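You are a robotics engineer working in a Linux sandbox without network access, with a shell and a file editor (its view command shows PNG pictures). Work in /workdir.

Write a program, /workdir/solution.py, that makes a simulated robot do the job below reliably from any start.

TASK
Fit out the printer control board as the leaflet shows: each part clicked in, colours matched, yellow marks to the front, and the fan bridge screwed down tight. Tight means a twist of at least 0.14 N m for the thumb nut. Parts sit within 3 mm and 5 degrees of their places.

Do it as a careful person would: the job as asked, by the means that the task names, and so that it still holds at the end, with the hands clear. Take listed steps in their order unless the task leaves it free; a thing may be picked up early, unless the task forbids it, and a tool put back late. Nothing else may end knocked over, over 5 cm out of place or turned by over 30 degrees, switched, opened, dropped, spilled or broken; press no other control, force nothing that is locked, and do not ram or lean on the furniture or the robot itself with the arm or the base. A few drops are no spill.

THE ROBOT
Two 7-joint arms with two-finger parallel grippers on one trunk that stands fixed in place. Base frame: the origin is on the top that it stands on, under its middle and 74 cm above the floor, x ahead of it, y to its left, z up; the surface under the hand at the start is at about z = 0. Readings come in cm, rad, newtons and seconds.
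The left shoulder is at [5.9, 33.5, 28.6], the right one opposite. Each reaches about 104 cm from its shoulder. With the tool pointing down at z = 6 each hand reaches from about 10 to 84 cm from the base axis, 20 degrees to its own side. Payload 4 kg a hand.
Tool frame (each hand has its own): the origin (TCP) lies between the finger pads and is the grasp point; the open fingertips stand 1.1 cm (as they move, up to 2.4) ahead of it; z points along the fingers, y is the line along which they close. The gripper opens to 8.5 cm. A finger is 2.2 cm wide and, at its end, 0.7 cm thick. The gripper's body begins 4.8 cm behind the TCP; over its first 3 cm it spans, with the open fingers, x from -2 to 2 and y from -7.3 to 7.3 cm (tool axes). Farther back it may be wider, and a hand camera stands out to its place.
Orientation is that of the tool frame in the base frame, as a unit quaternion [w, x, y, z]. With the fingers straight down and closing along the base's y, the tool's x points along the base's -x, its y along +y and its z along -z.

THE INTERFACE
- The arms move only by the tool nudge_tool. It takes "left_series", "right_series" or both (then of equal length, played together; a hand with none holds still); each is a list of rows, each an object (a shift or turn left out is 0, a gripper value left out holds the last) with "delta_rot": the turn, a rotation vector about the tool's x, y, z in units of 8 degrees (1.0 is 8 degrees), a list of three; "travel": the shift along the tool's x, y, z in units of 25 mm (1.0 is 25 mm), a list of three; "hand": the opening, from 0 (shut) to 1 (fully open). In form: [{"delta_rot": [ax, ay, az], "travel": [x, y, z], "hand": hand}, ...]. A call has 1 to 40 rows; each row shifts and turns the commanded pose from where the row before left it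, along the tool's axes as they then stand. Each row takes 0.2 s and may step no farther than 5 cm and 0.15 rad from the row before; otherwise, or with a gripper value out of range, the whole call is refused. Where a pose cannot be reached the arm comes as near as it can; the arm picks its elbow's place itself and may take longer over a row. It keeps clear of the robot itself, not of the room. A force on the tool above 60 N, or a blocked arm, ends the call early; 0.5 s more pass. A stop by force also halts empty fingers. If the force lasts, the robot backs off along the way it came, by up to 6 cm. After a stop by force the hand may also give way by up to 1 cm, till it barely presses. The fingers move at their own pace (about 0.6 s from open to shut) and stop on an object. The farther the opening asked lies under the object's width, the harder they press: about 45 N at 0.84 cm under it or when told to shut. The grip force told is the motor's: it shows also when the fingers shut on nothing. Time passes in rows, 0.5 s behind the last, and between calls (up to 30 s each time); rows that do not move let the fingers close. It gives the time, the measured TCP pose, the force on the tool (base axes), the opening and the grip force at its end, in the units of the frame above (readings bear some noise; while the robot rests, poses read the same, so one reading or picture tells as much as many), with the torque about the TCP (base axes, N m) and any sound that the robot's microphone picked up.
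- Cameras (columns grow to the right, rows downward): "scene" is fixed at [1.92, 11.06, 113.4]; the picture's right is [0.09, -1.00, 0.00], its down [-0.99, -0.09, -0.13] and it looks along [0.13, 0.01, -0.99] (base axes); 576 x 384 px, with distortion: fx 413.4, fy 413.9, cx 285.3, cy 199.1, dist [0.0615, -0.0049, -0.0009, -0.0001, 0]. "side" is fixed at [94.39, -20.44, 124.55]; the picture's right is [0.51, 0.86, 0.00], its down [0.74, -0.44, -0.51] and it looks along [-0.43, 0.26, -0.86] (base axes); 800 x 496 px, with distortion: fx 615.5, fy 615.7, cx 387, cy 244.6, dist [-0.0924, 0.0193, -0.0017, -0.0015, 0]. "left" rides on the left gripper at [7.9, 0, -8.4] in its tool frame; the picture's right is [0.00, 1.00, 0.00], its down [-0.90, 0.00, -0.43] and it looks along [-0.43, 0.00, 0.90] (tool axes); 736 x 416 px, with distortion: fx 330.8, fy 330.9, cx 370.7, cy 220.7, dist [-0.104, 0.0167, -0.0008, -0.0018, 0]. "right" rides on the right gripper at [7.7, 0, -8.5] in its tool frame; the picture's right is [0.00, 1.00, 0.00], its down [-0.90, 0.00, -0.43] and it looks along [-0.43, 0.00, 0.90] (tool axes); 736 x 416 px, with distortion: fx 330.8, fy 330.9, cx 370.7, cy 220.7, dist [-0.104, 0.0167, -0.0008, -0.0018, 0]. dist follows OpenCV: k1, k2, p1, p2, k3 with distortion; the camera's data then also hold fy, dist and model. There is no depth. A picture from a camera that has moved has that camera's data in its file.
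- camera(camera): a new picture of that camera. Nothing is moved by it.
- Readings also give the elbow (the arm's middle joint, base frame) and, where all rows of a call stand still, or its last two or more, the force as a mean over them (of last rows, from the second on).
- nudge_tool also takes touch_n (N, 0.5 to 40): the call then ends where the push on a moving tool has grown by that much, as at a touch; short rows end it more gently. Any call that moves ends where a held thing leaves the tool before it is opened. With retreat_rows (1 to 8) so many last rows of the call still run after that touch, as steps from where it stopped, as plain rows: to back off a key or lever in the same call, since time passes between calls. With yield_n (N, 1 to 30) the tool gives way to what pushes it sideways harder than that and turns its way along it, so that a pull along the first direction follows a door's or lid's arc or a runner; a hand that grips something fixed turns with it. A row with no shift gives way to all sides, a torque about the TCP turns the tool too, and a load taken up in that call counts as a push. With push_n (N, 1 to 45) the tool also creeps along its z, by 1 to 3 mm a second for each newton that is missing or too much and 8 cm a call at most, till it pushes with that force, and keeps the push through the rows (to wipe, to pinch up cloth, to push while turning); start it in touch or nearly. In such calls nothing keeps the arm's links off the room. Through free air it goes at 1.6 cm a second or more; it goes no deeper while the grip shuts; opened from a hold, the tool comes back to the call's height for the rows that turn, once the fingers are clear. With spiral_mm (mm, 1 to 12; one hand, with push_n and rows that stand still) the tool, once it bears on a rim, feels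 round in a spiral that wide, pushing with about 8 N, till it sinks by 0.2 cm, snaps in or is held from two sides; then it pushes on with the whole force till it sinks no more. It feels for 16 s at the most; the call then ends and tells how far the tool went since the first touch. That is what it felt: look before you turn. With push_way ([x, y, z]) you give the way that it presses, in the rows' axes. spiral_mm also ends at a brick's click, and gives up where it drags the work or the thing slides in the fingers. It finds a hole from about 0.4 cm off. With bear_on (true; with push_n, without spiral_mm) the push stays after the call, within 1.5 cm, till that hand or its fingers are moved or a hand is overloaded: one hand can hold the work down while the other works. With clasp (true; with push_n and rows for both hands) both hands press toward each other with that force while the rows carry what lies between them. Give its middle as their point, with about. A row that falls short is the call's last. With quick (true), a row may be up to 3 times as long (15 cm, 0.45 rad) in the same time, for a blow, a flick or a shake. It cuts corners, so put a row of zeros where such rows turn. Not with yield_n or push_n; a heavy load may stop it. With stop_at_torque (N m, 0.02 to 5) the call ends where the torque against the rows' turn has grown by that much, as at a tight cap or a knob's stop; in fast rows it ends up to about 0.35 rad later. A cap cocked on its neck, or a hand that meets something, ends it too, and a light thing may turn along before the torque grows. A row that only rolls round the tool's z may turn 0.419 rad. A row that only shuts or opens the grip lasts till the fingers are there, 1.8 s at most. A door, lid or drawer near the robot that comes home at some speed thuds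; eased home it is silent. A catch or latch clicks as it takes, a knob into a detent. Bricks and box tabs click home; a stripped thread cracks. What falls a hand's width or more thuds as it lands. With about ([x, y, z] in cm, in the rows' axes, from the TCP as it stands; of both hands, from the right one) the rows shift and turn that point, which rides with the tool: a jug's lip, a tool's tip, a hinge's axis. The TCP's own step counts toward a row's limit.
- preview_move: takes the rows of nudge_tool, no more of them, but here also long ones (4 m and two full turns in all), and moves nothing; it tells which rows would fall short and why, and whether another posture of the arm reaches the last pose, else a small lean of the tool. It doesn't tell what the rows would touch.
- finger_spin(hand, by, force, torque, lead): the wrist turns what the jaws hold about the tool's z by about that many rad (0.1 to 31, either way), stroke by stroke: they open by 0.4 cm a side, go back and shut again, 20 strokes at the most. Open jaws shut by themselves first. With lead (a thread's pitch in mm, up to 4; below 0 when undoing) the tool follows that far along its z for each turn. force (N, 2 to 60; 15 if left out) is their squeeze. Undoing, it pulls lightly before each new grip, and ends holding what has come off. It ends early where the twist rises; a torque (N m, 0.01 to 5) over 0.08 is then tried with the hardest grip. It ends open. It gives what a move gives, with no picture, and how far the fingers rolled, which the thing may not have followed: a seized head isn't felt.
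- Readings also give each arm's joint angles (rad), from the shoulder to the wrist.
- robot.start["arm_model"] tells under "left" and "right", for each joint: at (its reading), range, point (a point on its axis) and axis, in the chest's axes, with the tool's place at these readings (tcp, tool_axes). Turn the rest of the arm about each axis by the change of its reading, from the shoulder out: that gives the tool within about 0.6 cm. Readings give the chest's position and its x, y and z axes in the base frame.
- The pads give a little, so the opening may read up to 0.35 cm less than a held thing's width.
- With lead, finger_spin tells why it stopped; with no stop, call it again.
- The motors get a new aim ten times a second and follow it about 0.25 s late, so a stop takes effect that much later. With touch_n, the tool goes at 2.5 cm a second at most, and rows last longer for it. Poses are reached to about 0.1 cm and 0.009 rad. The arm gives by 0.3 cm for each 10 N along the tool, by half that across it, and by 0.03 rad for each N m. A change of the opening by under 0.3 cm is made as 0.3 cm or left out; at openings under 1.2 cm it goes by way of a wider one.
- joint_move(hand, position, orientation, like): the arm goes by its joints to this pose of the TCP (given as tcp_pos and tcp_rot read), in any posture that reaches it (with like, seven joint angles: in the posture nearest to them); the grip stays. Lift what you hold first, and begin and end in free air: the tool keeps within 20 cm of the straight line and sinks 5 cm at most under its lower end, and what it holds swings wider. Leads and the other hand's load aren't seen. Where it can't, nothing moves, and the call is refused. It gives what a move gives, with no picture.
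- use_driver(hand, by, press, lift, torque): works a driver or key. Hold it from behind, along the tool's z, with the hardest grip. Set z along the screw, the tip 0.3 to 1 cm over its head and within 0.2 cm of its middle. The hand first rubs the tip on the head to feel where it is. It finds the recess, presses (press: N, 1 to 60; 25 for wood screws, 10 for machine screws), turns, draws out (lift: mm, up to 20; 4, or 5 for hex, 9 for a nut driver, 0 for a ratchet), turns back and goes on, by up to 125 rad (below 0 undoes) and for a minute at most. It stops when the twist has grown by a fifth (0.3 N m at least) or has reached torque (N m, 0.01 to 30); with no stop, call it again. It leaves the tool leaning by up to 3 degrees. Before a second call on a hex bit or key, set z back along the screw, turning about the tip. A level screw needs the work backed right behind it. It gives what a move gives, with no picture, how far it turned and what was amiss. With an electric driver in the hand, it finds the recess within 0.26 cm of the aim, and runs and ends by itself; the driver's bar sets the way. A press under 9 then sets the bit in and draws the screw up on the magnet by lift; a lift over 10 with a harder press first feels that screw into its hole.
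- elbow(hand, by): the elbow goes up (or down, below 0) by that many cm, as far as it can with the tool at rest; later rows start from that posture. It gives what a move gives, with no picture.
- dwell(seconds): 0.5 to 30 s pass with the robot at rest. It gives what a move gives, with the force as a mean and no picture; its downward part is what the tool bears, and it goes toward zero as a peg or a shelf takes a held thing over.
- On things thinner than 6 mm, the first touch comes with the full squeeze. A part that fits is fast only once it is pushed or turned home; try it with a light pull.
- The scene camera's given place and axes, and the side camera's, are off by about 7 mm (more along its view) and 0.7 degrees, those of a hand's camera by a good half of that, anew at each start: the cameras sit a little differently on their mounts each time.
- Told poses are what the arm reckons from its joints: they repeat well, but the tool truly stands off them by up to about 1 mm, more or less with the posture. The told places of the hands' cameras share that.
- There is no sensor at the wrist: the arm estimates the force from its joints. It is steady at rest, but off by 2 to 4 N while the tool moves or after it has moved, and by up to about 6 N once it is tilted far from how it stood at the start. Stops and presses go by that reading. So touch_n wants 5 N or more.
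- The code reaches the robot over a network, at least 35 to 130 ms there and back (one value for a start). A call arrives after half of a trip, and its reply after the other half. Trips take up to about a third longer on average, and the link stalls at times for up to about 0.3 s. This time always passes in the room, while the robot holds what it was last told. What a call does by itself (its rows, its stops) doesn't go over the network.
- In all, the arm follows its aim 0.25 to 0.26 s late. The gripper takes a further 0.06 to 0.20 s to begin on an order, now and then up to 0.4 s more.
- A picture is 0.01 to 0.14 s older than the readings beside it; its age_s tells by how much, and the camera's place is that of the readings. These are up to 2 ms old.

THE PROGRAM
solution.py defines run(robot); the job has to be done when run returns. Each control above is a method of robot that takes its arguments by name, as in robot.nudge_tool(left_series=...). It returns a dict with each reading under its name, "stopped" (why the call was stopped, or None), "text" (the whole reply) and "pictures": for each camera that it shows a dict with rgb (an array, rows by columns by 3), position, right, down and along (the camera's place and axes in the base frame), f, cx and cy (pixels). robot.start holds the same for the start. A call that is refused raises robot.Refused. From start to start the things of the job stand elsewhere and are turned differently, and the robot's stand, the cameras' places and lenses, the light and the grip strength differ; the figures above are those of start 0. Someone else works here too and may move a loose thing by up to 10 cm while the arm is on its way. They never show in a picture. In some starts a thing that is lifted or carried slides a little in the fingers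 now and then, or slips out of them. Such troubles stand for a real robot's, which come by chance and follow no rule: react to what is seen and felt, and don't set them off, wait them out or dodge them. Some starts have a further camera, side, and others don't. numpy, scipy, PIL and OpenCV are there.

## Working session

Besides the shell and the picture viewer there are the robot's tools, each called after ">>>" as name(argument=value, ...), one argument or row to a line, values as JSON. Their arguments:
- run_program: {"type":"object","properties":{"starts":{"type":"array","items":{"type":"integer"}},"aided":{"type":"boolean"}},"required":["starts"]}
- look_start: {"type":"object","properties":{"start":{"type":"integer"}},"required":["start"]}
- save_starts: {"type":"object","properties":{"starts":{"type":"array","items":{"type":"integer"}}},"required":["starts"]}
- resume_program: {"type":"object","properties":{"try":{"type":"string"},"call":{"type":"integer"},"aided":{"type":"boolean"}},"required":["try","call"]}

Start 0 reads:
clock: 0.0
left_tcp_pos: [35.53, 51.56, 36.14]
left_tcp_rot: [0.0, 0.0, 1.0, -0.001]
left_contact_force: [0.0, 0.0, 0.0]
left_wrist_torque: [0.0, 0.0, 0.0]
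left_finger_gap: 8.53
left_gripper_force: 0.2
left_joint angles: [-0.201, 0.082, 0.407, 1.602, -0.035, 1.464, -2.532]
left_elbow: [9.5, 34.29, 70.49]
right_tcp_pos: [37.58, 1.65, 36.39]
right_tcp_rot: [0.0, 0.0, 1.0, 0.0]
right_contact_force: [0.0, 0.0, 0.0]
right_wrist_torque: [0.0, 0.0, 0.0]
right_finger_gap: 8.53
right_gripper_force: 0.0
right_joint angles: [0.834, 0.375, 0.009, 1.208, -0.003, 1.559, 2.316]
right_elbow: [16.82, -21.9, 67.69]
chest position: [-0.0, -0.01, 28.57]
chest axes: [[1.0, 0.0, 0.0], [0.0, 1.0, 0.0], [0.0, 0.0, 1.0]]
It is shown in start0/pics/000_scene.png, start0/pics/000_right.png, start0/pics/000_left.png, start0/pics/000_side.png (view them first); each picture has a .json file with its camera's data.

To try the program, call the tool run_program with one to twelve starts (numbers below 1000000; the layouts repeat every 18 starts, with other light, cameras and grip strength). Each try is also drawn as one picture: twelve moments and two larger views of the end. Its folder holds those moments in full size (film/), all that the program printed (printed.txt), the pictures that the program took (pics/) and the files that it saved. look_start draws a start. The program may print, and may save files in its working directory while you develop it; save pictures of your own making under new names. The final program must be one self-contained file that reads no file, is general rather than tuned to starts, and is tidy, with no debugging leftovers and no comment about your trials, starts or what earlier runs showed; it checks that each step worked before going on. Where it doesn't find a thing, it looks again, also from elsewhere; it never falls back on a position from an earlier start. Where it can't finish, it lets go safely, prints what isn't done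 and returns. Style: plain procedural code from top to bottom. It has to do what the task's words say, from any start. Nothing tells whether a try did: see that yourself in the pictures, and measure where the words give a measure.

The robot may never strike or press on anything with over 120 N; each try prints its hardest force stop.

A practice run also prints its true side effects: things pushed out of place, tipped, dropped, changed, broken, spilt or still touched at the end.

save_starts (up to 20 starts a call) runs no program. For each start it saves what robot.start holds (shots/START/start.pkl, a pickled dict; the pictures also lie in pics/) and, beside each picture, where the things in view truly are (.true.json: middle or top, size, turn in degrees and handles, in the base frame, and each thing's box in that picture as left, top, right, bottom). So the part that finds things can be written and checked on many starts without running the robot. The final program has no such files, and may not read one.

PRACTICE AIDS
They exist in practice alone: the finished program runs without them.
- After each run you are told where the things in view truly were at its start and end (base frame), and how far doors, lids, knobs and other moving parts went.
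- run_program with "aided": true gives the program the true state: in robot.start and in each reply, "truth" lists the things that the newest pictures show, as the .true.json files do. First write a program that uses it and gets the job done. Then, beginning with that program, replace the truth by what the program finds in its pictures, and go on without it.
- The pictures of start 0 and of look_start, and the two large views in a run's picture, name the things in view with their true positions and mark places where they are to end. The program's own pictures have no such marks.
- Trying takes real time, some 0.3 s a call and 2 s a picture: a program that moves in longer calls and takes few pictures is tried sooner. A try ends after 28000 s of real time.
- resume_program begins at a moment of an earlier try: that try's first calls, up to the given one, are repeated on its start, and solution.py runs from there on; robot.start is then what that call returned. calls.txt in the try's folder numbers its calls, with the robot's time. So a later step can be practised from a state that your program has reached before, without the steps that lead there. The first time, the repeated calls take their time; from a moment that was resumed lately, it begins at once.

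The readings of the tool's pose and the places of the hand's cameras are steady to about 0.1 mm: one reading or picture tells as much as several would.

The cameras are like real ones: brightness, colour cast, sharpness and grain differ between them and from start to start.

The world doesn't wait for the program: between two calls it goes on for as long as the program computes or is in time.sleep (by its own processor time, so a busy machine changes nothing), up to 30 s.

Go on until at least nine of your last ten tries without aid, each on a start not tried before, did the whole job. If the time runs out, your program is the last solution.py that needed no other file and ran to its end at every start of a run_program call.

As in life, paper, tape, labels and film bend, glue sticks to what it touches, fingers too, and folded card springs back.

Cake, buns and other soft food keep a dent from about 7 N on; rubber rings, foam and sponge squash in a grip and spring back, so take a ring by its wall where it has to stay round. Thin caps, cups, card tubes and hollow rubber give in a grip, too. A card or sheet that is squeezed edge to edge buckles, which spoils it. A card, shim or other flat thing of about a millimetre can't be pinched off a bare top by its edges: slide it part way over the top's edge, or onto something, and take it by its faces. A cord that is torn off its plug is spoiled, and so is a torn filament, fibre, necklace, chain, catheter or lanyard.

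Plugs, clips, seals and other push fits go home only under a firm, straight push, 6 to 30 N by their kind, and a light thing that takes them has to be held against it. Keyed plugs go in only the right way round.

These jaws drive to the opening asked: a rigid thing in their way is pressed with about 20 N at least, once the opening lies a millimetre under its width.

```bash
cd /workdir; ls -laR . | head -50; cat start0/pics/*.json; nproc; free -g; python3 -V; pip list 2>/dev/null
```

```text
.:
total 16
drwxr-xr-x  4 agent agent 4096 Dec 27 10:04 .
drwxr-xr-x 22 root  root  4096 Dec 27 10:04 ..
drwxr-xr-x  2 agent agent 4096 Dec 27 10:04 pics
drwxr-xr-x  3 agent agent 4096 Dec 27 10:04 start0

./pics:
total 8
drwxr-xr-x 2 agent agent 4096 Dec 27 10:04 .
drwxr-xr-x 4 agent agent 4096 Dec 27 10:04 ..

./start0:
total 12
drwxr-xr-x 3 agent agent 4096 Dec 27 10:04 .
drwxr-xr-x 4 agent agent 4096 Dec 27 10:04 ..
drwxr-xr-x 2 agent agent 4096 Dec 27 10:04 pics

./start0/pics:
total 1780
drwxr-xr-x 2 agent agent   4096 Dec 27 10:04 .
drwxr-xr-x 3 agent agent   4096 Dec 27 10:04 ..
-rw-r--r-- 1 agent agent    273 Jan  1  1970 000_left.json
-rw-r--r-- 1 agent agent 382371 Jan  1  1970 000_left.png
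-rw-r--r-- 1 agent agent    263 Jan  1  1970 000_right.json
-rw-r--r-- 1 agent agent 494088 Jan  1  1970 000_right.png
-rw-r--r-- 1 agent agent    272 Jan  1  1970 000_scene.json
-rw-r--r-- 1 agent agent 303018 Jan  1  1970 000_scene.png
-rw-r--r-- 1 agent agent    276 Jan  1  1970 000_side.json
-rw-r--r-- 1 agent agent 613979 Jan  1  1970 000_side.png
{"position": [27.76, 51.68, 44.46], "right": [-0.0003, 1.0, -0.0024], "down": [0.9022, 0.0014, 0.4313], "along": [0.4313, -0.0021, -0.9022], "f": 330.8, "cx": 370.7, "cy": 220.7, "fy": 330.9, "dist": [-0.104, 0.0167, -0.0008, -0.0018, 0], "model": "radial", "age_s": 0.024}{"position": [29.92, 1.71, 44.81], "right": [-0.0001, 1.0, -0.0], "down": [0.9024, 0.0, 0.4308], "along": [0.4308, -0.0, -0.9024], "f": 330.8, "cx": 370.7, "cy": 220.7, "fy": 330.9, "dist": [-0.104, 0.0167, -0.0008, -0.0018, 0], "model": "radial", "age_s": 0.033}{"position": [1.92, 11.06, 113.4], "right": [0.0897, -0.996, 0.0], "down": [-0.9875, -0.089, -0.1303], "along": [0.1298, 0.0117, -0.9915], "f": 413.4, "cx": 285.3, "cy": 199.1, "fy": 413.9, "dist": [0.0615, -0.0049, -0.0009, -0.0001, 0], "model": "radial", "age_s": 0.069}{"position": [94.39, -20.44, 124.55], "right": [0.5145, 0.8575, 0.0], "down": [0.7393, -0.4436, -0.5066], "along": [-0.4344, 0.2607, -0.8622], "f": 615.5, "cx": 387.0, "cy": 244.6, "fy": 615.7, "dist": [-0.0924, 0.0193, -0.0017, -0.0015, 0], "model": "radial", "age_s": 0.101}2
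               total        used        free      shared  buff/cache   available
Mem:               3           0           3           0           0           3
Swap:              0           0           0
Python 3.13.15
```

View /workdir/start0/pics/000_scene.png

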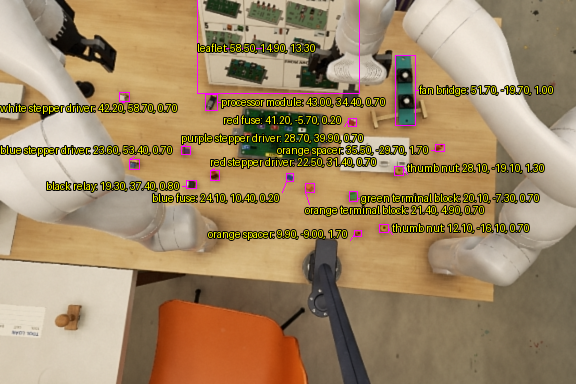

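View /workdir/start0/pics/000_right.png

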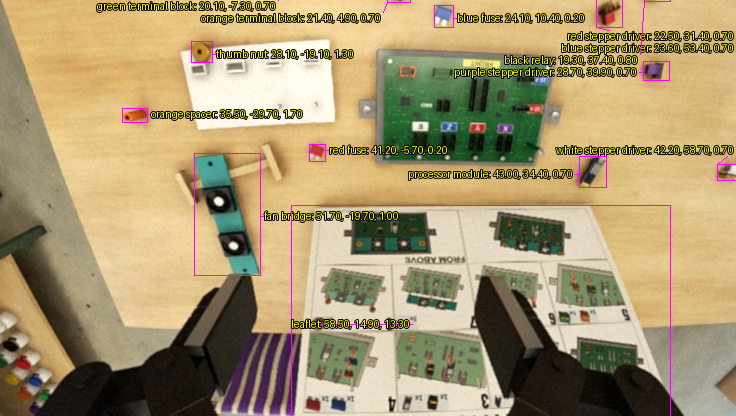

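View /workdir/start0/pics/000_left.png

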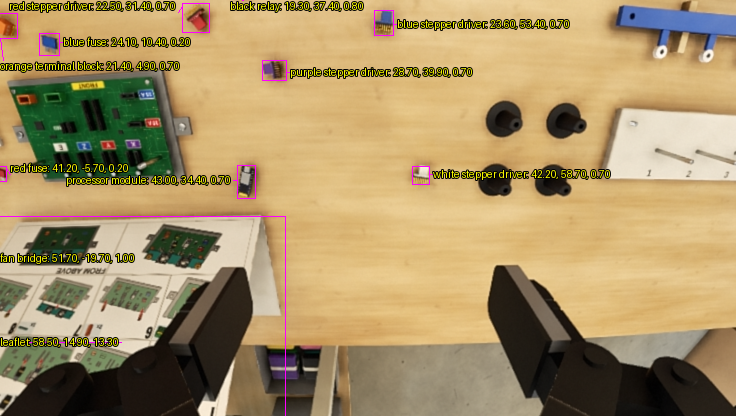

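View /workdir/start0/pics/000_side.png

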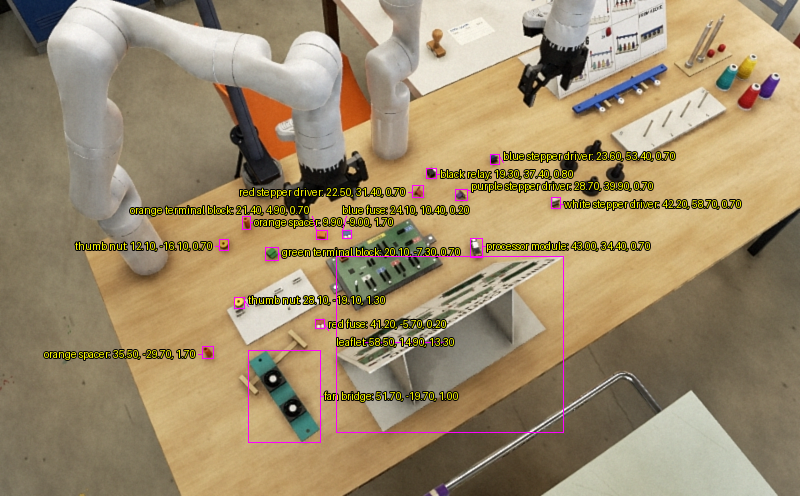

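>>> save_starts(
  starts=[0,1,2,3,4,5,6,7,8,9,10,11,12,13,14,15,16,17],
)

```text
shots/0: start.pkl, pics/000_scene.true.json, pics/000_right.true.json, pics/000_left.true.json, pics/000_side.true.json
shots/1: start.pkl, pics/000_scene.true.json, pics/000_right.true.json, pics/000_left.true.json, pics/000_side.true.json
shots/2: start.pkl, pics/000_scene.true.json, pics/000_right.true.json, pics/000_left.true.json, pics/000_side.true.json
shots/3: start.pkl, pics/000_scene.true.json, pics/000_right.true.json, pics/000_left.true.json, pics/000_side.true.json
shots/4: start.pkl, pics/000_scene.true.json, pics/000_right.true.json, pics/000_left.true.json, pics/000_side.true.json
shots/5: start.pkl, pics/000_scene.true.json, pics/000_right.true.json, pics/000_left.true.json, pics/000_side.true.json
shots/6: start.pkl, pics/000_scene.true.json, pics/000_right.true.json, pics/000_left.true.json, pics/000_side.true.json
shots/7: start.pkl, pics/000_scene.true.json, pics/000_right.true.json, pics/000_left.true.json, pics/000_side.true.json
shots/8: start.pkl, pics/000_scene.true.json, pics/000_right.true.json, pics/000_left.true.json, pics/000_side.true.json
shots/9: start.pkl, pics/000_scene.true.json, pics/000_right.true.json, pics/000_left.true.json, pics/000_side.true.json
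shots/10: start.pkl, pics/000_scene.true.json, pics/000_right.true.json, pics/000_left.true.json, pics/000_side.true.json
shots/11: start.pkl, pics/000_scene.true.json, pics/000_right.true.json, pics/000_left.true.json, pics/000_side.true.json
shots/12: start.pkl, pics/000_scene.true.json, pics/000_right.true.json, pics/000_left.true.json, pics/000_side.true.json
shots/13: start.pkl, pics/000_scene.true.json, pics/000_right.true.json, pics/000_left.true.json, pics/000_side.true.json
shots/14: start.pkl, pics/000_scene.true.json, pics/000_right.true.json, pics/000_left.true.json, pics/000_side.true.json
shots/15: start.pkl, pics/000_scene.true.json, pics/000_right.true.json, pics/000_left.true.json, pics/000_side.true.json
shots/16: start.pkl, pics/000_scene.true.json, pics/000_right.true.json, pics/000_left.true.json, pics/000_side.true.json
shots/17: start.pkl, pics/000_scene.true.json, pics/000_right.true.json, pics/000_left.true.json, pics/000_side.true.json
```

```bash
cd /workdir; ls shots shots/0 shots/0/* pics | head -80; python3 -c "
import numpy, scipy, cv2, PIL; print(numpy.__version__, scipy.__version__, cv2.__version__, PIL.__version__)"; python3 -c "import matplotlib; print(matplotlib.__version__)"; python3 -c "import sklearn"; python3 -c "import torch"; python3 -c "import mujoco"; which gcc g++ cc
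```

```text
shots/0/start.pkl

pics:

shots:
0
1
10
11
12
13
14
15
16
17
2
3
4
5
6
7
8
9

shots/0:
pics
start.pkl

shots/0/pics:
000_left.json
000_left.png
000_left.true.json
000_right.json
000_right.png
000_right.true.json
000_scene.json
000_scene.png
000_scene.true.json
000_side.json
000_side.png
000_side.true.json
2.3.5 1.16.1 4.12.0 12.3.0Traceback (most recent call last):
  File "<string>", line 1, in <module>
    import matplotlib; print(matplotlib.__version__)
    ^^^^^^^^^^^^^^^^^
ModuleNotFoundError: No module named 'matplotlib'
Traceback (most recent call last):
  File "<string>", line 1, in <module>
    import sklearn
ModuleNotFoundError: No module named 'sklearn'
Traceback (most recent call last):
  File "<string>", line 1, in <module>
    import torch
ModuleNotFoundError: No module named 'torch'
which: no gcc in (/usr/local/sbin:/usr/local/bin:/usr/sbin:/usr/bin:/sbin:/bin)
which: no g++ in (/usr/local/sbin:/usr/local/bin:/usr/sbin:/usr/bin:/sbin:/bin)
which: no cc in (/usr/local/sbin:/usr/local/bin:/usr/sbin:/usr/bin:/sbin:/bin)
```

```bash
cd /workdir; cat shots/0/pics/000_side.true.json; echo; python3 -c "
import pickle
d=pickle.load(open('shots/0/start.pkl','rb'))
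for k,v in d.items():
    if k=='pictures':
        for c,p in v.items(): print(c,{a:(b if a!='rgb' else b.shape) for a,b in p.items()})
    else: print(k,':',v)
"
```

```text
{"time_s": 0.0, "things": [{"name": "orange spacer", "centre": [9.9, -9.0, 1.7], "size": [1.3, 1.3, 3.4], "yaw": -46.0, "tilt": 0, "foot_top_z": [0.0, 3.4], "box": [242, 216, 250, 229]}, {"name": "orange spacer", "centre": [35.5, -29.7, 1.7], "size": [1.3, 1.3, 3.4], "yaw": -54.0, "tilt": 0, "foot_top_z": [0.0, 3.4], "box": [202, 346, 213, 358]}, {"name": "fan bridge", "centre": [51.7, -19.7, 1.0], "size": [20.6, 4.4, 1.4], "yaw": -174.0, "tilt": 2, "foot_top_z": [0.0, 2.0], "box": [248, 350, 320, 442]}, {"name": "purple stepper driver", "centre": [28.7, 39.9, 0.7], "size": [1.5, 2.0, 2.3], "yaw": -85.0, "tilt": 103, "foot_top_z": [-0.3, 1.7], "box": [455, 189, 467, 200]}, {"name": "red stepper driver", "centre": [22.5, 31.4, 0.7], "size": [1.5, 2.0, 2.3], "yaw": 31.0, "tilt": 103, "foot_top_z": [-0.3, 1.7], "box": [412, 185, 423, 197]}, {"name": "blue stepper driver", "centre": [23.6, 53.4, 0.7], "size": [1.5, 2.0, 2.3], "yaw": 174.0, "tilt": 103, "foot_top_z": [-0.3, 1.7], "box": [490, 154, 499, 164]}, {"name": "white stepper driver", "centre": [42.2, 58.7, 0.7], "size": [1.5, 2.0, 2.3], "yaw": 171.0, "tilt": 103, "foot_top_z": [-0.3, 1.7], "box": [551, 197, 560, 208]}, {"name": "processor module", "centre": [43.0, 34.4, 0.7], "size": [1.8, 4.5, 1.3], "yaw": 71.0, "tilt": 0, "foot_top_z": [0.0, 1.3], "box": [470, 238, 482, 257]}, {"name": "black relay", "centre": [19.3, 37.4, 0.8], "size": [1.6, 2.0, 2.2], "yaw": 89.0, "tilt": 90, "foot_top_z": [0.0, 1.6], "box": [426, 168, 436, 178]}, {"name": "red fuse", "centre": [41.2, -5.7, 0.2], "size": [1.9, 0.5, 2.0], "yaw": -112.0, "tilt": 87, "foot_top_z":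 [-0.1, 0.5], "box": [315, 319, 324, 328]}, {"name": "blue fuse", "centre": [24.1, 10.4, 0.2], "size": [1.9, 0.5, 2.0], "yaw": -107.0, "tilt": 87, "foot_top_z": [-0.1, 0.5], "box": [342, 230, 351, 238]}, {"name": "green terminal block", "centre": [20.1, -7.3, 0.7], "size": [2.0, 1.4, 2.2], "yaw": -75.0, "tilt": 90, "foot_top_z": [0.0, 1.4], "box": [265, 247, 278, 260]}, {"name": "orange terminal block", "centre": [21.4, 4.9, 0.7], "size": [1.5, 1.4, 2.2], "yaw": 142.0, "tilt": 90, "foot_top_z": [0.0, 1.4], "box": [316, 230, 327, 239]}, {"name": "thumb nut", "centre": [28.1, -19.1, 1.3], "size": [2.2, 2.2, 1.3], "yaw": -165.0, "tilt": 0, "foot_top_z": [0.6, 1.9], "box": [234, 297, 244, 308]}, {"name": "thumb nut", "centre": [12.1, -16.1, 0.7], "size": [2.2, 2.2, 1.3], "yaw": 65.0, "tilt": 0, "foot_top_z": [0.0, 1.3], "box": [219, 239, 228, 250]}, {"name": "leaflet", "centre": [58.5, 14.9, 13.3], "size": [42.0, 19.3, 26.5], "yaw": -89.0, "tilt": 0, "foot_top_z": [0.0, 26.5], "box": [336, 256, 563, 432]}]}
stopped : None
text : clock: 0.0
left_tcp_pos: [35.53, 51.56, 36.14]
left_tcp_rot: [0.0, 0.0, 1.0, -0.001]
left_contact_force: [0.0, 0.0, 0.0]
left_wrist_torque: [0.0, 0.0, 0.0]
left_finger_gap: 8.53
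left_gripper_force: 0.2
left_joint angles: [-0.201, 0.082, 0.407, 1.602, -0.035, 1.464, -2.532]
left_elbow: [9.5, 34.29, 70.49]
right_tcp_pos: [37.58, 1.65, 36.39]
right_tcp_rot: [0.0, 0.0, 1.0, 0.0]
right_contact_force: [0.0, 0.0, 0.0]
right_wrist_torque: [0.0, 0.0, 0.0]
right_finger_gap: 8.53
right_gripper_force: 0.0
right_joint angles: [0.834, 0.375, 0.009, 1.208, -0.003, 1.559, 2.316]
right_elbow: [16.82, -21.9, 67.69]
chest position: [-0.0, -0.01, 28.57]
chest axes: [[1.0, 0.0, 0.0], [0.0, 1.0, 0.0], [0.0, 0.0, 1.0]]
clock : 0.0
left_tcp_pos : [35.53, 51.56, 36.14]
left_tcp_rot : [0.0, 0.0, 1.0, -0.001]
left_contact_force : [0.0, 0.0, 0.0]
left_wrist_torque : [0.0, 0.0, 0.0]
left_finger_gap : 8.53
left_gripper_force : 0.2
left_joint angles : [-0.201, 0.082, 0.407, 1.602, -0.035, 1.464, -2.532]
left_elbow : [9.5, 34.29, 70.49]
right_tcp_pos : [37.58, 1.65, 36.39]
right_tcp_rot : [0.0, 0.0, 1.0, 0.0]
right_contact_force : [0.0, 0.0, 0.0]
right_wrist_torque : [0.0, 0.0, 0.0]
right_finger_gap : 8.53
right_gripper_force : 0.0
right_joint angles : [0.834, 0.375, 0.009, 1.208, -0.003, 1.559, 2.316]
right_elbow : [16.82, -21.9, 67.69]
chest position : [-0.0, -0.01, 28.57]
chest axes : [[1.0, 0.0, 0.0], [0.0, 1.0, 0.0], [0.0, 0.0, 1.0]]
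scene {'position': array([  1.92,  11.06, 113.4 ]), 'right': array([ 0.0897, -0.996 ,  0.    ]), 'down': array([-0.9875, -0.089 , -0.1303]), 'along': array([ 0.1298,  0.0117, -0.9915]), 'f': 413.4, 'cx': 285.3, 'cy': 199.1, 'fy': 413.9, 'dist': array([ 0.0615, -0.0049, -0.0009, -0.0001,  0.    ]), 'model': 'radial', 'age_s': 0.069, 'rgb': (384, 576, 3)}
right {'position': array([29.92,  1.71, 44.81]), 'right': array([-1.e-04,  1.e+00, -0.e+00]), 'down': array([0.9024, 0.    , 0.4308]), 'along': array([ 0.4308, -0.    , -0.9024]), 'f': 330.8, 'cx': 370.7, 'cy': 220.7, 'fy': 330.9, 'dist': array([-0.104 ,  0.0167, -0.0008, -0.0018,  0.    ]), 'model': 'radial', 'age_s': 0.033, 'rgb': (416, 736, 3)}
left {'position': array([27.76, 51.68, 44.46]), 'right': array([-3.0e-04,  1.0e+00, -2.4e-03]), 'down': array([0.9022, 0.0014, 0.4313]), 'along': array([ 0.4313, -0.0021, -0.9022]), 'f': 330.8, 'cx': 370.7, 'cy': 220.7, 'fy': 330.9, 'dist': array([-0.104 ,  0.0167, -0.0008, -0.0018,  0.    ]), 'model': 'radial', 'age_s': 0.024, 'rgb': (416, 736, 3)}
side {'position': array([ 94.39, -20.44, 124.55]), 'right': array([0.5145, 0.8575, 0.    ]), 'down': array([ 0.7393, -0.4436, -0.5066]), 'along': array([-0.4344,  0.2607, -0.8622]), 'f': 615.5, 'cx': 387.0, 'cy': 244.6, 'fy': 615.7, 'dist': array([-0.0924,  0.0193, -0.0017, -0.0015,  0.    ]), 'model': 'radial', 'age_s': 0.101, 'rgb': (496, 800, 3)}
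arm_model : {'left': {'at': [-0.20036, 0.08238, 0.40649, 1.60308, -0.03491, 1.46381, -2.5323], 'range': [[-3.05433, 3.05433], [-2.19911, 2.19911], [-3.05433, 3.05433], [0.03491, 2.53073], [-3.05433, 3.05433], [-2.04204, 2.04204], [-3.05433, 3.05433]], 'point': [[6.0, 33.0, -12.83], [5.89, 33.53, 0.0], [7.46, 34.5, 20.97], [9.52, 34.32, 41.92], [26.88, 45.65, 39.65], [35.53, 51.66, 38.51], [35.55, 51.61, 21.76]], 'axis': [[0.0, 0.0, -1.0], [-0.199, 0.98, 0.0], [0.0807, 0.0164, 0.9966], [-0.5689, 0.8218, 0.0326], [0.8154, 0.5688, -0.1078], [-0.5723, 0.82, -0.0021], [0.0003, -0.0023, -1.0]], 'slides': [False, False, False, False, False, False, False], 'tcp': [35.55, 51.57, 7.56], 'tool_axes': [[-1.0, 0.0, -0.0003], [0.0, 1.0, -0.0023], [0.0003, -0.0023, -1.0]]}, 'right': {'at': [0.83392, 0.37542, 0.00855, 1.20707, -0.00349, 1.55875, 2.31518], 'range': [[-3.05433, 3.05433], [-2.19911, 2.19911], [-3.05433, 3.05433], [0.03491, 2.53073], [-3.05433, 3.05433], [-2.04204, 2.04204], [-3.05433, 3.05433]], 'point': [[6.0, -33.0, -12.83], [6.4, -33.36, 0.0], [12.05, -28.08, 19.58], [16.77, -21.93, 39.15], [30.43, -6.17, 38.9], [37.59, 1.63, 38.77], [37.58, 1.64, 22.03]], 'axis': [[0.0, 0.0, 1.0], [-0.7406, 0.6719, 0.0], [-0.2464, -0.2716, -0.9303], [-0.7353, 0.6778, -0.0031], [-0.6778, -0.7352, 0.0118], [-0.7352, 0.6778, 0.0003], [0.0, -0.0004, 1.0]], 'slides': [False, False, False, False, False, False, False], 'tcp': [37.58, 1.65, 7.82], 'tool_axes': [[-1.0, 0.0003, 0.0], [0.0003, 1.0, 0.0004], [0.0, 0.0004, -1.0]]}}
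```

View /workdir/shots/0/pics/000_right.png

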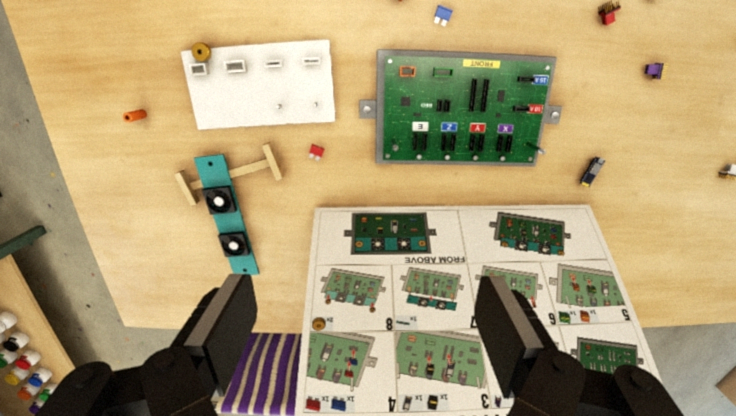

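```bash
cd /workdir; mkdir -p dev viz; cat > dev/mont.py <<'E'
import cv2, numpy as np, sys
def mont(files, cols, out, scale=1.0, labels=None):
    ims=[cv2.imread(f) if isinstance(f,str) else f for f in files]
    ims=[cv2.resize(i,None,fx=scale,fy=scale,interpolation=cv2.INTER_AREA if scale<1 else cv2.INTER_CUBIC) for i in ims]
    h=max(i.shape[0] for i in ims); w=max(i.shape[1] for i in ims)
    rows=(len(ims)+cols-1)//cols
    M=np.zeros((rows*h,cols*w,3),np.uint8)
    for k,i in enumerate(ims):
        M[k//cols*h:k//cols*h+i.shape[0],k%cols*w:k%cols*w+i.shape[1]]=i
        if labels: cv2.putText(M,str(labels[k]),(k%cols*w+3,k//cols*h+14),0,0.5,(255,0,255),1)
    cv2.imwrite(out,M)
E
python3 -c "
import sys; sys.path.insert(0,'dev')
from mont import *
mont([f'shots/{i}/pics/000_scene.png' for i in range(9)],3,'viz/a.png',labels=range(9))
mont([f'shots/{i}/pics/000_scene.png' for i in range(9,18)],3,'viz/b.png',labels=range(9,18))
"
python3 - <<'E'
import json,glob
for i in range(18):
    T={}
    for c in ['scene','side','left','right']:
        for t in json.load(open(f'/workdir/shots/{i}/pics/000_{c}.true.json'))['things']:
            T[(t['name'],tuple(t['centre']))]=t
    print(i, '; '.join(f"{t['name']} {t['centre'][0]:.0f},{t['centre'][1]:.0f},{t['centre'][2]} t{t['tilt']}" for k,t in sorted(T.items())))
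E
```

```text
0 black relay 19,37,0.8 t90; blue fuse 24,10,0.2 t87; blue stepper driver 24,53,0.7 t103; fan bridge 52,-20,1.0 t2; green terminal block 20,-7,0.7 t90; leaflet 58,15,13.3 t0; orange spacer 10,-9,1.7 t0; orange spacer 36,-30,1.7 t0; orange terminal block 21,5,0.7 t90; processor module 43,34,0.7 t0; purple stepper driver 29,40,0.7 t103; red fuse 41,-6,0.2 t87; red stepper driver 22,31,0.7 t103; thumb nut 12,-16,0.7 t0; thumb nut 28,-19,1.3 t0; white stepper driver 42,59,0.7 t103
1 black relay 11,44,0.8 t90; blue fuse 33,2,0.2 t87; blue stepper driver 9,26,0.7 t103; fan bridge 35,-12,2.1 t0; green terminal block 2,-11,0.7 t90; leaflet 52,24,13.3 t0; orange spacer 9,7,1.7 t0; orange spacer 45,-8,1.7 t0; orange terminal block 11,-16,0.7 t90; processor module 18,39,0.7 t0; purple stepper driver 17,34,0.7 t103; red fuse 8,20,0.2 t87; red stepper driver 19,51,0.7 t103; thumb nut 16,25,0.7 t0; thumb nut 38,14,0.7 t0; white stepper driver 25,43,0.7 t103
2 black relay 21,6,0.8 t90; blue fuse 23,22,0.2 t87; blue stepper driver 21,26,0.7 t103; bridge rest 43,-14,0.7 t0; fan bridge 43,-14,2.1 t0; green terminal block 44,-1,0.7 t90; orange spacer 14,4,1.7 t0; orange spacer 38,-24,1.7 t0; orange terminal block 53,-14,0.7 t90; processor module 46,12,0.7 t0; purple stepper driver 25,39,0.7 t103; red fuse 38,-18,0.5 t59; red stepper driver 21,63,0.7 t103; thumb nut 16,-5,0.7 t0; thumb nut 19,-24,0.7 t0; white stepper driver 26,31,0.7 t103
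3 black relay 12,15,0.8 t90; blue fuse 23,-16,0.2 t87; blue stepper driver 33,16,0.7 t103; bridge rest 44,-36,0.7 t0; fan bridge 49,-39,1.0 t2; green terminal block 45,-8,0.7 t90; orange spacer 32,-41,2.3 t0; orange spacer 40,-22,1.7 t0; orange terminal block 44,-20,0.7 t90; processor module 29,22,0.7 t0; purple stepper driver 52,20,0.7 t103; red fuse 21,-13,0.2 t87; red stepper driver 15,35,0.7 t103; thumb nut 25,-8,0.7 t0; thumb nut 43,-2,0.8 t22; white stepper driver 30,30,0.7 t103
4 black relay 41,26,0.8 t90; blue fuse 43,9,0.2 t87; blue stepper driver 26,32,0.7 t103; bridge rest 40,-7,0.7 t0; fan bridge 40,-7,2.1 t0; green terminal block 42,16,0.7 t90; orange spacer 27,-10,2.3 t0; orange spacer 41,-23,1.7 t0; orange terminal block 31,-2,1.3 t90; processor module 22,39,0.7 t0; purple stepper driver 14,29,0.7 t103; red fuse 19,14,0.2 t87; red stepper driver 19,46,0.7 t103; thumb nut 15,-3,0.7 t0; thumb nut 15,-22,0.7 t0; white stepper driver 16,18,0.7 t103
5 black relay 15,44,0.8 t90; blue fuse 43,13,0.6 t55; blue stepper driver 17,16,0.7 t103; fan bridge 50,-35,1.6 t5; green terminal block 33,-28,1.3 t90; leaflet 60,3,13.3 t0; orange spacer 28,-36,1.7 t0; orange spacer 41,-42,1.7 t0; orange terminal block 25,4,0.7 t90; processor module 45,31,0.7 t0; purple stepper driver 42,24,0.7 t103; red fuse 48,-12,0.2 t87; red stepper driver 26,26,0.7 t103; thumb nut 20,-4,0.7 t0; thumb nut 24,-38,0.7 t0; white stepper driver 46,4,0.7 t103
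6 black relay 27,30,0.8 t90; blue fuse 34,-28,0.2 t87; blue stepper driver 28,36,0.7 t103; cone insert 43,70,2.2 t0; fan bridge 49,-21,0.7 t0; green terminal block 43,-2,0.7 t90; orange spacer 15,-29,1.7 t0; orange spacer 20,-11,1.7 t0; orange terminal block 12,-3,0.7 t90; processor module 38,32,0.7 t0; purple stepper driver 14,19,0.7 t103; red fuse 17,9,0.2 t87; red stepper driver 51,38,0.7 t103; thumb nut 34,2,1.2 t0; thumb nut 45,12,0.7 t0; white stepper driver 27,19,0.7 t100
7 black relay 28,38,0.8 t90; blue fuse 21,-8,0.2 t87; blue stepper driver 41,35,0.7 t103; fan bridge 46,-33,1.7 t29; green terminal block 39,-12,0.7 t90; leaflet 58,12,13.3 t0; orange spacer 44,-12,1.7 t0; orange spacer 49,-19,1.7 t0; orange terminal block 36,-29,1.3 t90; processor module 18,28,0.7 t0; purple stepper driver 36,27,0.7 t103; red fuse 26,9,0.2 t87; red stepper driver 41,29,0.7 t103; thumb nut 14,-18,0.7 t0; thumb nut 20,-4,0.7 t0; white stepper driver 17,19,0.7 t103
8 black relay 11,9,0.8 t90; blue fuse 43,8,0.9 t118; blue stepper driver 32,22,0.7 t103; bridge rest 49,-25,0.7 t0; fan bridge 57,-28,0.7 t0; green terminal block 25,-11,0.7 t90; orange spacer 20,-16,1.7 t0; orange spacer 22,-3,1.7 t0; orange terminal block 28,-19,1.3 t90; processor module 24,18,0.7 t0; purple stepper driver 30,26,0.7 t103; red fuse 36,-19,0.8 t87; red stepper driver 36,42,0.7 t103; thumb nut 22,2,0.7 t0; thumb nut 30,-27,1.3 t0; white stepper driver 46,29,0.7 t103
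9 black relay 41,37,0.8 t90; blue fuse 27,9,0.6 t55; blue stepper driver 19,41,0.7 t103; bridge rest 44,-18,0.7 t0; fan bridge 48,-23,1.5 t22; green terminal block 28,-11,0.7 t90; orange spacer 21,-10,1.7 t0; orange spacer 31,-32,2.3 t0; orange terminal block 14,-12,0.7 t90; processor module 36,39,0.7 t0; purple stepper driver 22,18,0.7 t103; red fuse 23,5,0.2 t87; red stepper driver 47,1,0.7 t103; thumb nut 16,6,0.7 t0; thumb nut 16,-18,0.7 t0; white stepper driver 43,22,0.7 t103
10 black relay 28,49,0.8 t90; blue fuse 44,-10,0.2 t87; blue stepper driver 33,43,0.7 t103; bridge rest 44,-25,0.7 t0; fan bridge 47,-33,2.0 t8; green terminal block 16,4,0.7 t90; orange spacer 27,-31,2.3 t0; orange spacer 32,-41,1.7 t0; orange terminal block 46,1,0.7 t90; processor module 55,31,0.7 t0; purple stepper driver 35,30,0.7 t103; red fuse 23,6,0.2 t87; red stepper driver 30,28,0.7 t103; thumb nut 20,-13,0.7 t0; thumb nut 38,-8,1.0 t55; white stepper driver 20,13,0.7 t103
11 black relay 47,-1,0.8 t90; blue fuse 32,-40,0.8 t87; blue stepper driver 29,24,0.7 t103; bridge rest 44,-34,0.7 t0; fan bridge 44,-34,2.1 t0; green terminal block 33,-54,0.7 t90; orange spacer 36,-22,1.7 t180; orange spacer 38,-40,1.7 t0; orange terminal block 23,-9,0.7 t90; processor module 20,-2,0.7 t0; purple stepper driver 34,10,0.7 t103; red fuse 44,-19,0.2 t87; red stepper driver 23,18,0.7 t103; thumb nut 21,-21,0.7 t0; thumb nut 51,-32,0.7 t0; white stepper driver 45,6,0.7 t103
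12 black relay 34,35,0.8 t90; blue fuse 20,31,0.2 t87; blue stepper driver 24,42,0.7 t103; bridge rest 37,-9,0.7 t0; fan bridge 41,-20,1.6 t10; green terminal block 27,-4,1.3 t90; orange spacer 15,-17,1.7 t0; orange spacer 15,8,1.7 t0; orange terminal block 31,7,1.3 t85; processor module 13,26,0.7 t0; purple stepper driver 46,48,0.7 t103; red fuse 42,10,0.2 t87; red stepper driver 21,50,0.7 t103; thumb nut 41,5,0.7 t0; thumb nut 55,-7,0.7 t0; white stepper driver 11,18,0.7 t103
13 black relay 14,28,0.8 t90; blue fuse 18,21,0.8 t128; blue stepper driver 8,41,0.7 t103; cone insert 33,74,2.2 t0; fan bridge 34,7,1.5 t5; green terminal block 42,-6,0.7 t90; orange spacer 2,-12,1.7 t0; orange spacer 13,-16,2.3 t0; orange terminal block 26,4,0.8 t90; processor module 24,40,0.7 t0; purple stepper driver 15,41,0.7 t103; red fuse 29,-26,0.2 t87; red stepper driver 11,11,0.7 t103; thumb nut 3,-16,0.7 t0; thumb nut 31,-20,0.7 t0; white stepper driver 30,50,0.7 t103
14 black relay 35,30,0.8 t90; blue fuse 33,-23,0.2 t87; blue stepper driver 51,56,0.7 t103; fan bridge 21,-12,2.1 t0; green terminal block 10,3,1.0 t89; leaflet 53,-3,13.3 t0; orange spacer -2,-19,1.7 t0; orange spacer 9,20,1.7 t0; orange terminal block 26,-25,0.7 t90; processor module 53,32,0.7 t0; purple stepper driver 60,29,0.7 t103; red fuse 20,-2,0.8 t87; red stepper driver 51,21,0.7 t103; thumb nut -1,-10,0.7 t0; thumb nut 14,7,1.0 t90; white stepper driver 44,47,0.7 t103
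15 black relay 16,7,0.8 t90; blue fuse 25,-10,0.2 t87; blue stepper driver 22,26,0.7 t103; fan bridge 59,-30,1.0 t1; green terminal block 32,-31,1.3 t90; leaflet 59,1,13.3 t0; orange spacer 18,-35,1.7 t0; orange spacer 40,-31,1.7 t0; orange terminal block 32,-51,0.7 t90; processor module 40,26,0.7 t0; purple stepper driver 16,24,0.7 t103; red fuse 40,-41,0.2 t87; red stepper driver 45,10,0.7 t103; thumb nut 40,-23,0.7 t0; thumb nut 41,-55,0.7 t0; white stepper driver 37,35,0.7 t103
16 black relay 15,44,0.8 t90; blue fuse 10,12,0.2 t87; blue stepper driver 19,35,0.7 t103; fan bridge 49,-9,2.1 t0; green terminal block 20,-13,0.7 t90; leaflet 56,27,13.3 t0; orange spacer 25,-5,2.3 t0; orange spacer 41,19,1.7 t0; orange terminal block 27,-9,1.3 t90; processor module 14,26,0.7 t0; purple stepper driver 32,52,0.7 t103; red fuse 39,8,0.2 t87; red stepper driver 30,36,0.7 t103; thumb nut 26,4,0.7 t0; thumb nut 28,-18,1.3 t0; white stepper driver 16,16,0.7 t103
17 black relay 15,27,0.8 t90; blue fuse 15,-11,0.2 t87; blue stepper driver 32,52,0.7 t103; fan bridge 38,-11,1.1 t2; green terminal block 10,15,0.7 t90; leaflet 52,17,13.3 t0; orange spacer 36,22,1.7 t0; orange spacer 39,-3,1.7 t0; orange terminal block 11,-9,0.7 t90; processor module 23,38,0.7 t0; purple stepper driver 41,42,0.7 t103; red fuse 10,-2,0.2 t87; red stepper driver 5,19,0.7 t103; thumb nut 15,11,0.7 t0; thumb nut 38,-20,0.7 t0; white stepper driver 12,64,0.7 t103
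```

View /workdir/viz/a.png

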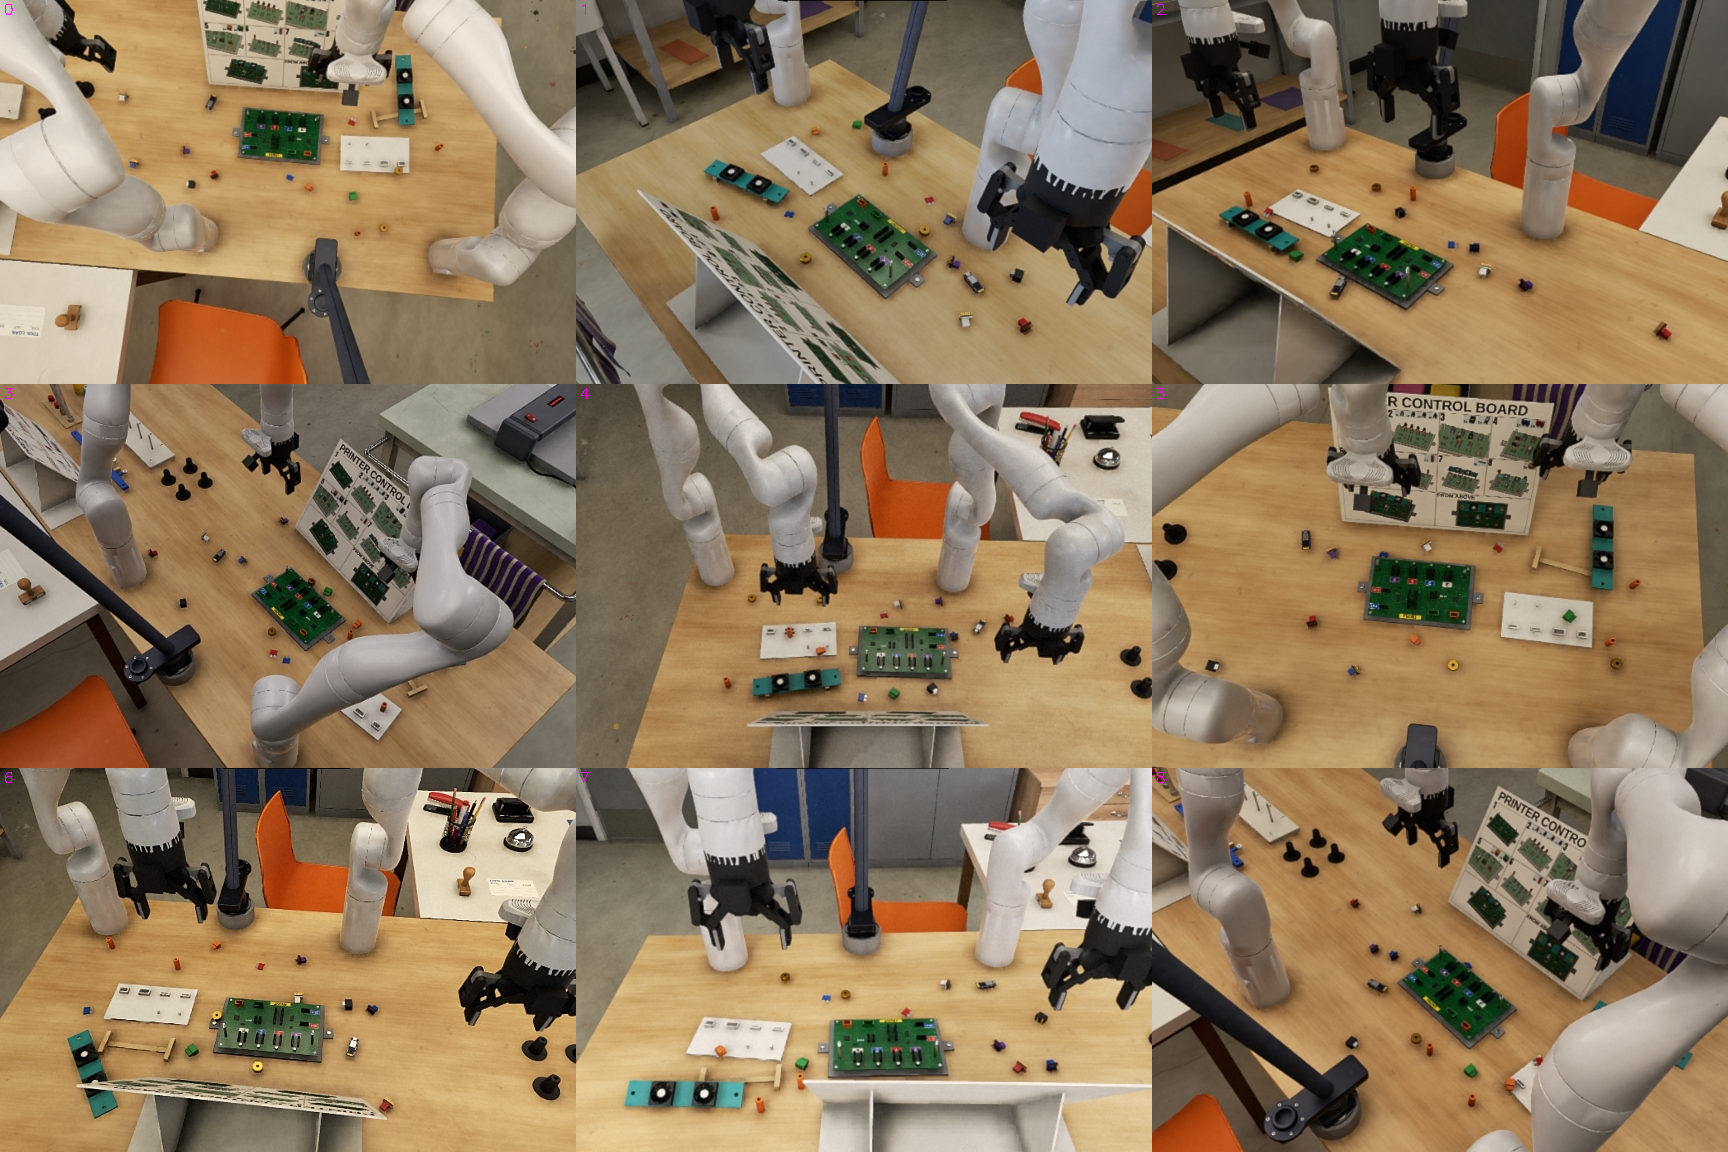

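View /workdir/viz/b.png

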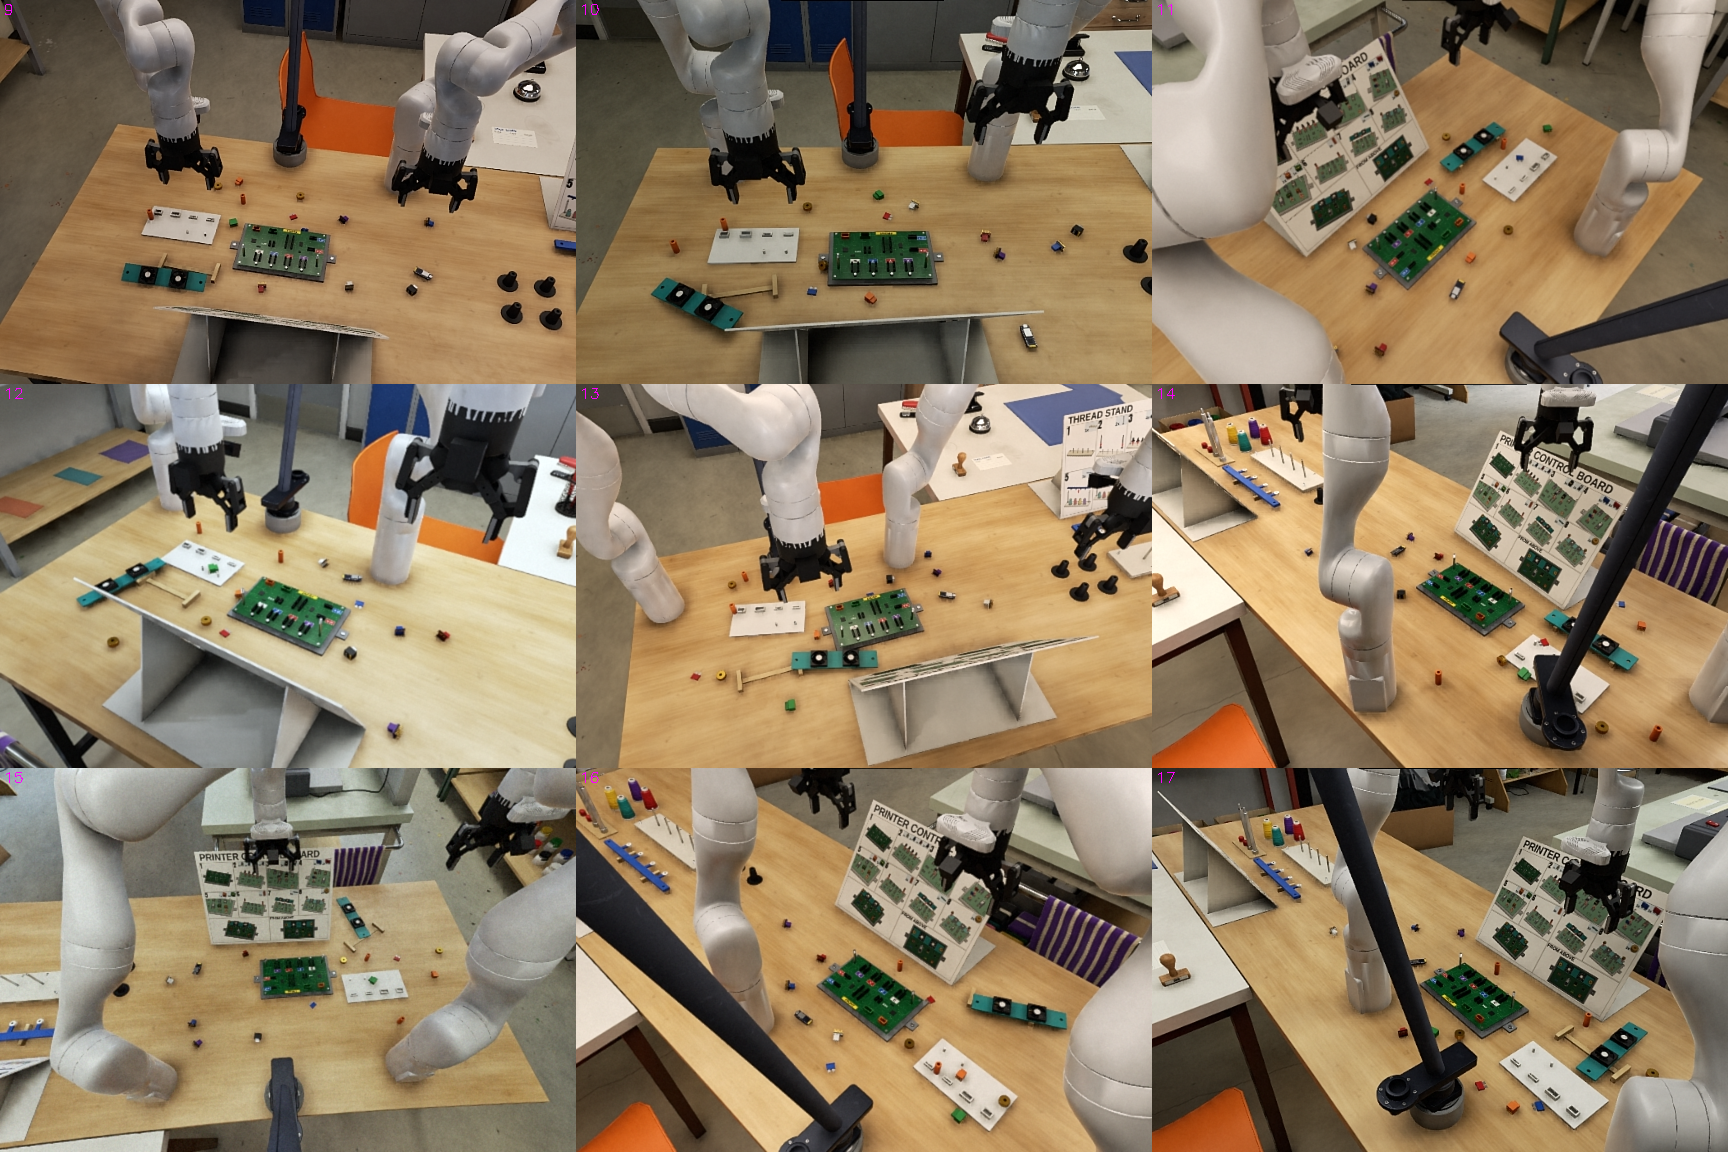

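```bash
cd /workdir; cat > solution.py <<'E'
import numpy as np, pickle, time
from scipy.spatial.transform import Rotation as Rot
def quat(R):
    x,y,z,w=Rot.from_matrix(R).as_quat(); return [float(w),float(x),float(y),float(z)]
DOWN=np.diag([-1.,1,-1])
CAM=np.array([7.7,0,-8.5]); AL=np.array([-0.43,0,0.9024])
def rz(a): return Rot.from_euler('z',a,degrees=True).as_matrix()
def ry(a): return Rot.from_euler('y',a,degrees=True).as_matrix()
def run(robot):
    print([a for a in dir(robot) if not a.startswith('_')])
    print(robot.start.keys())
    print(robot.start.get('truth'))
    def look(h,target,dist,pitch,yaw=0):
        R=rz(yaw)@ry(-(pitch-25.5))@DOWN
        p=np.array(target)-dist*(R@AL)-R@CAM
        try:
            r=robot.joint_move(hand=h,position=[float(v) for v in p],orientation=quat(R))
        except robot.Refused as e:
            print('refused',e); return
        print(p,r['text'])
        r=robot.camera(camera=h)
        print(r['text'],r.keys())
    look('right',[56,15,14],30,60)
    look('right',[57,25,17],19,55)
    look('right',[57,5,17],19,55)
    look('right',[53,25,9],19,50)
    look('right',[53,5,9],19,50)
    look('right',[35,13,1],20,10)
    look('right',[33,-12,1],20,10)
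    r=robot.nudge_tool(right_series=[{'travel':[0,0,-1]}])
    print(r['text'],r.keys(),r['pictures'].keys())
    r=robot.preview_move(right_series=[{'travel':[0,0,-1]},{'travel':[40,0,0]}])
    print(r)
E
```

```text
(no output)
```

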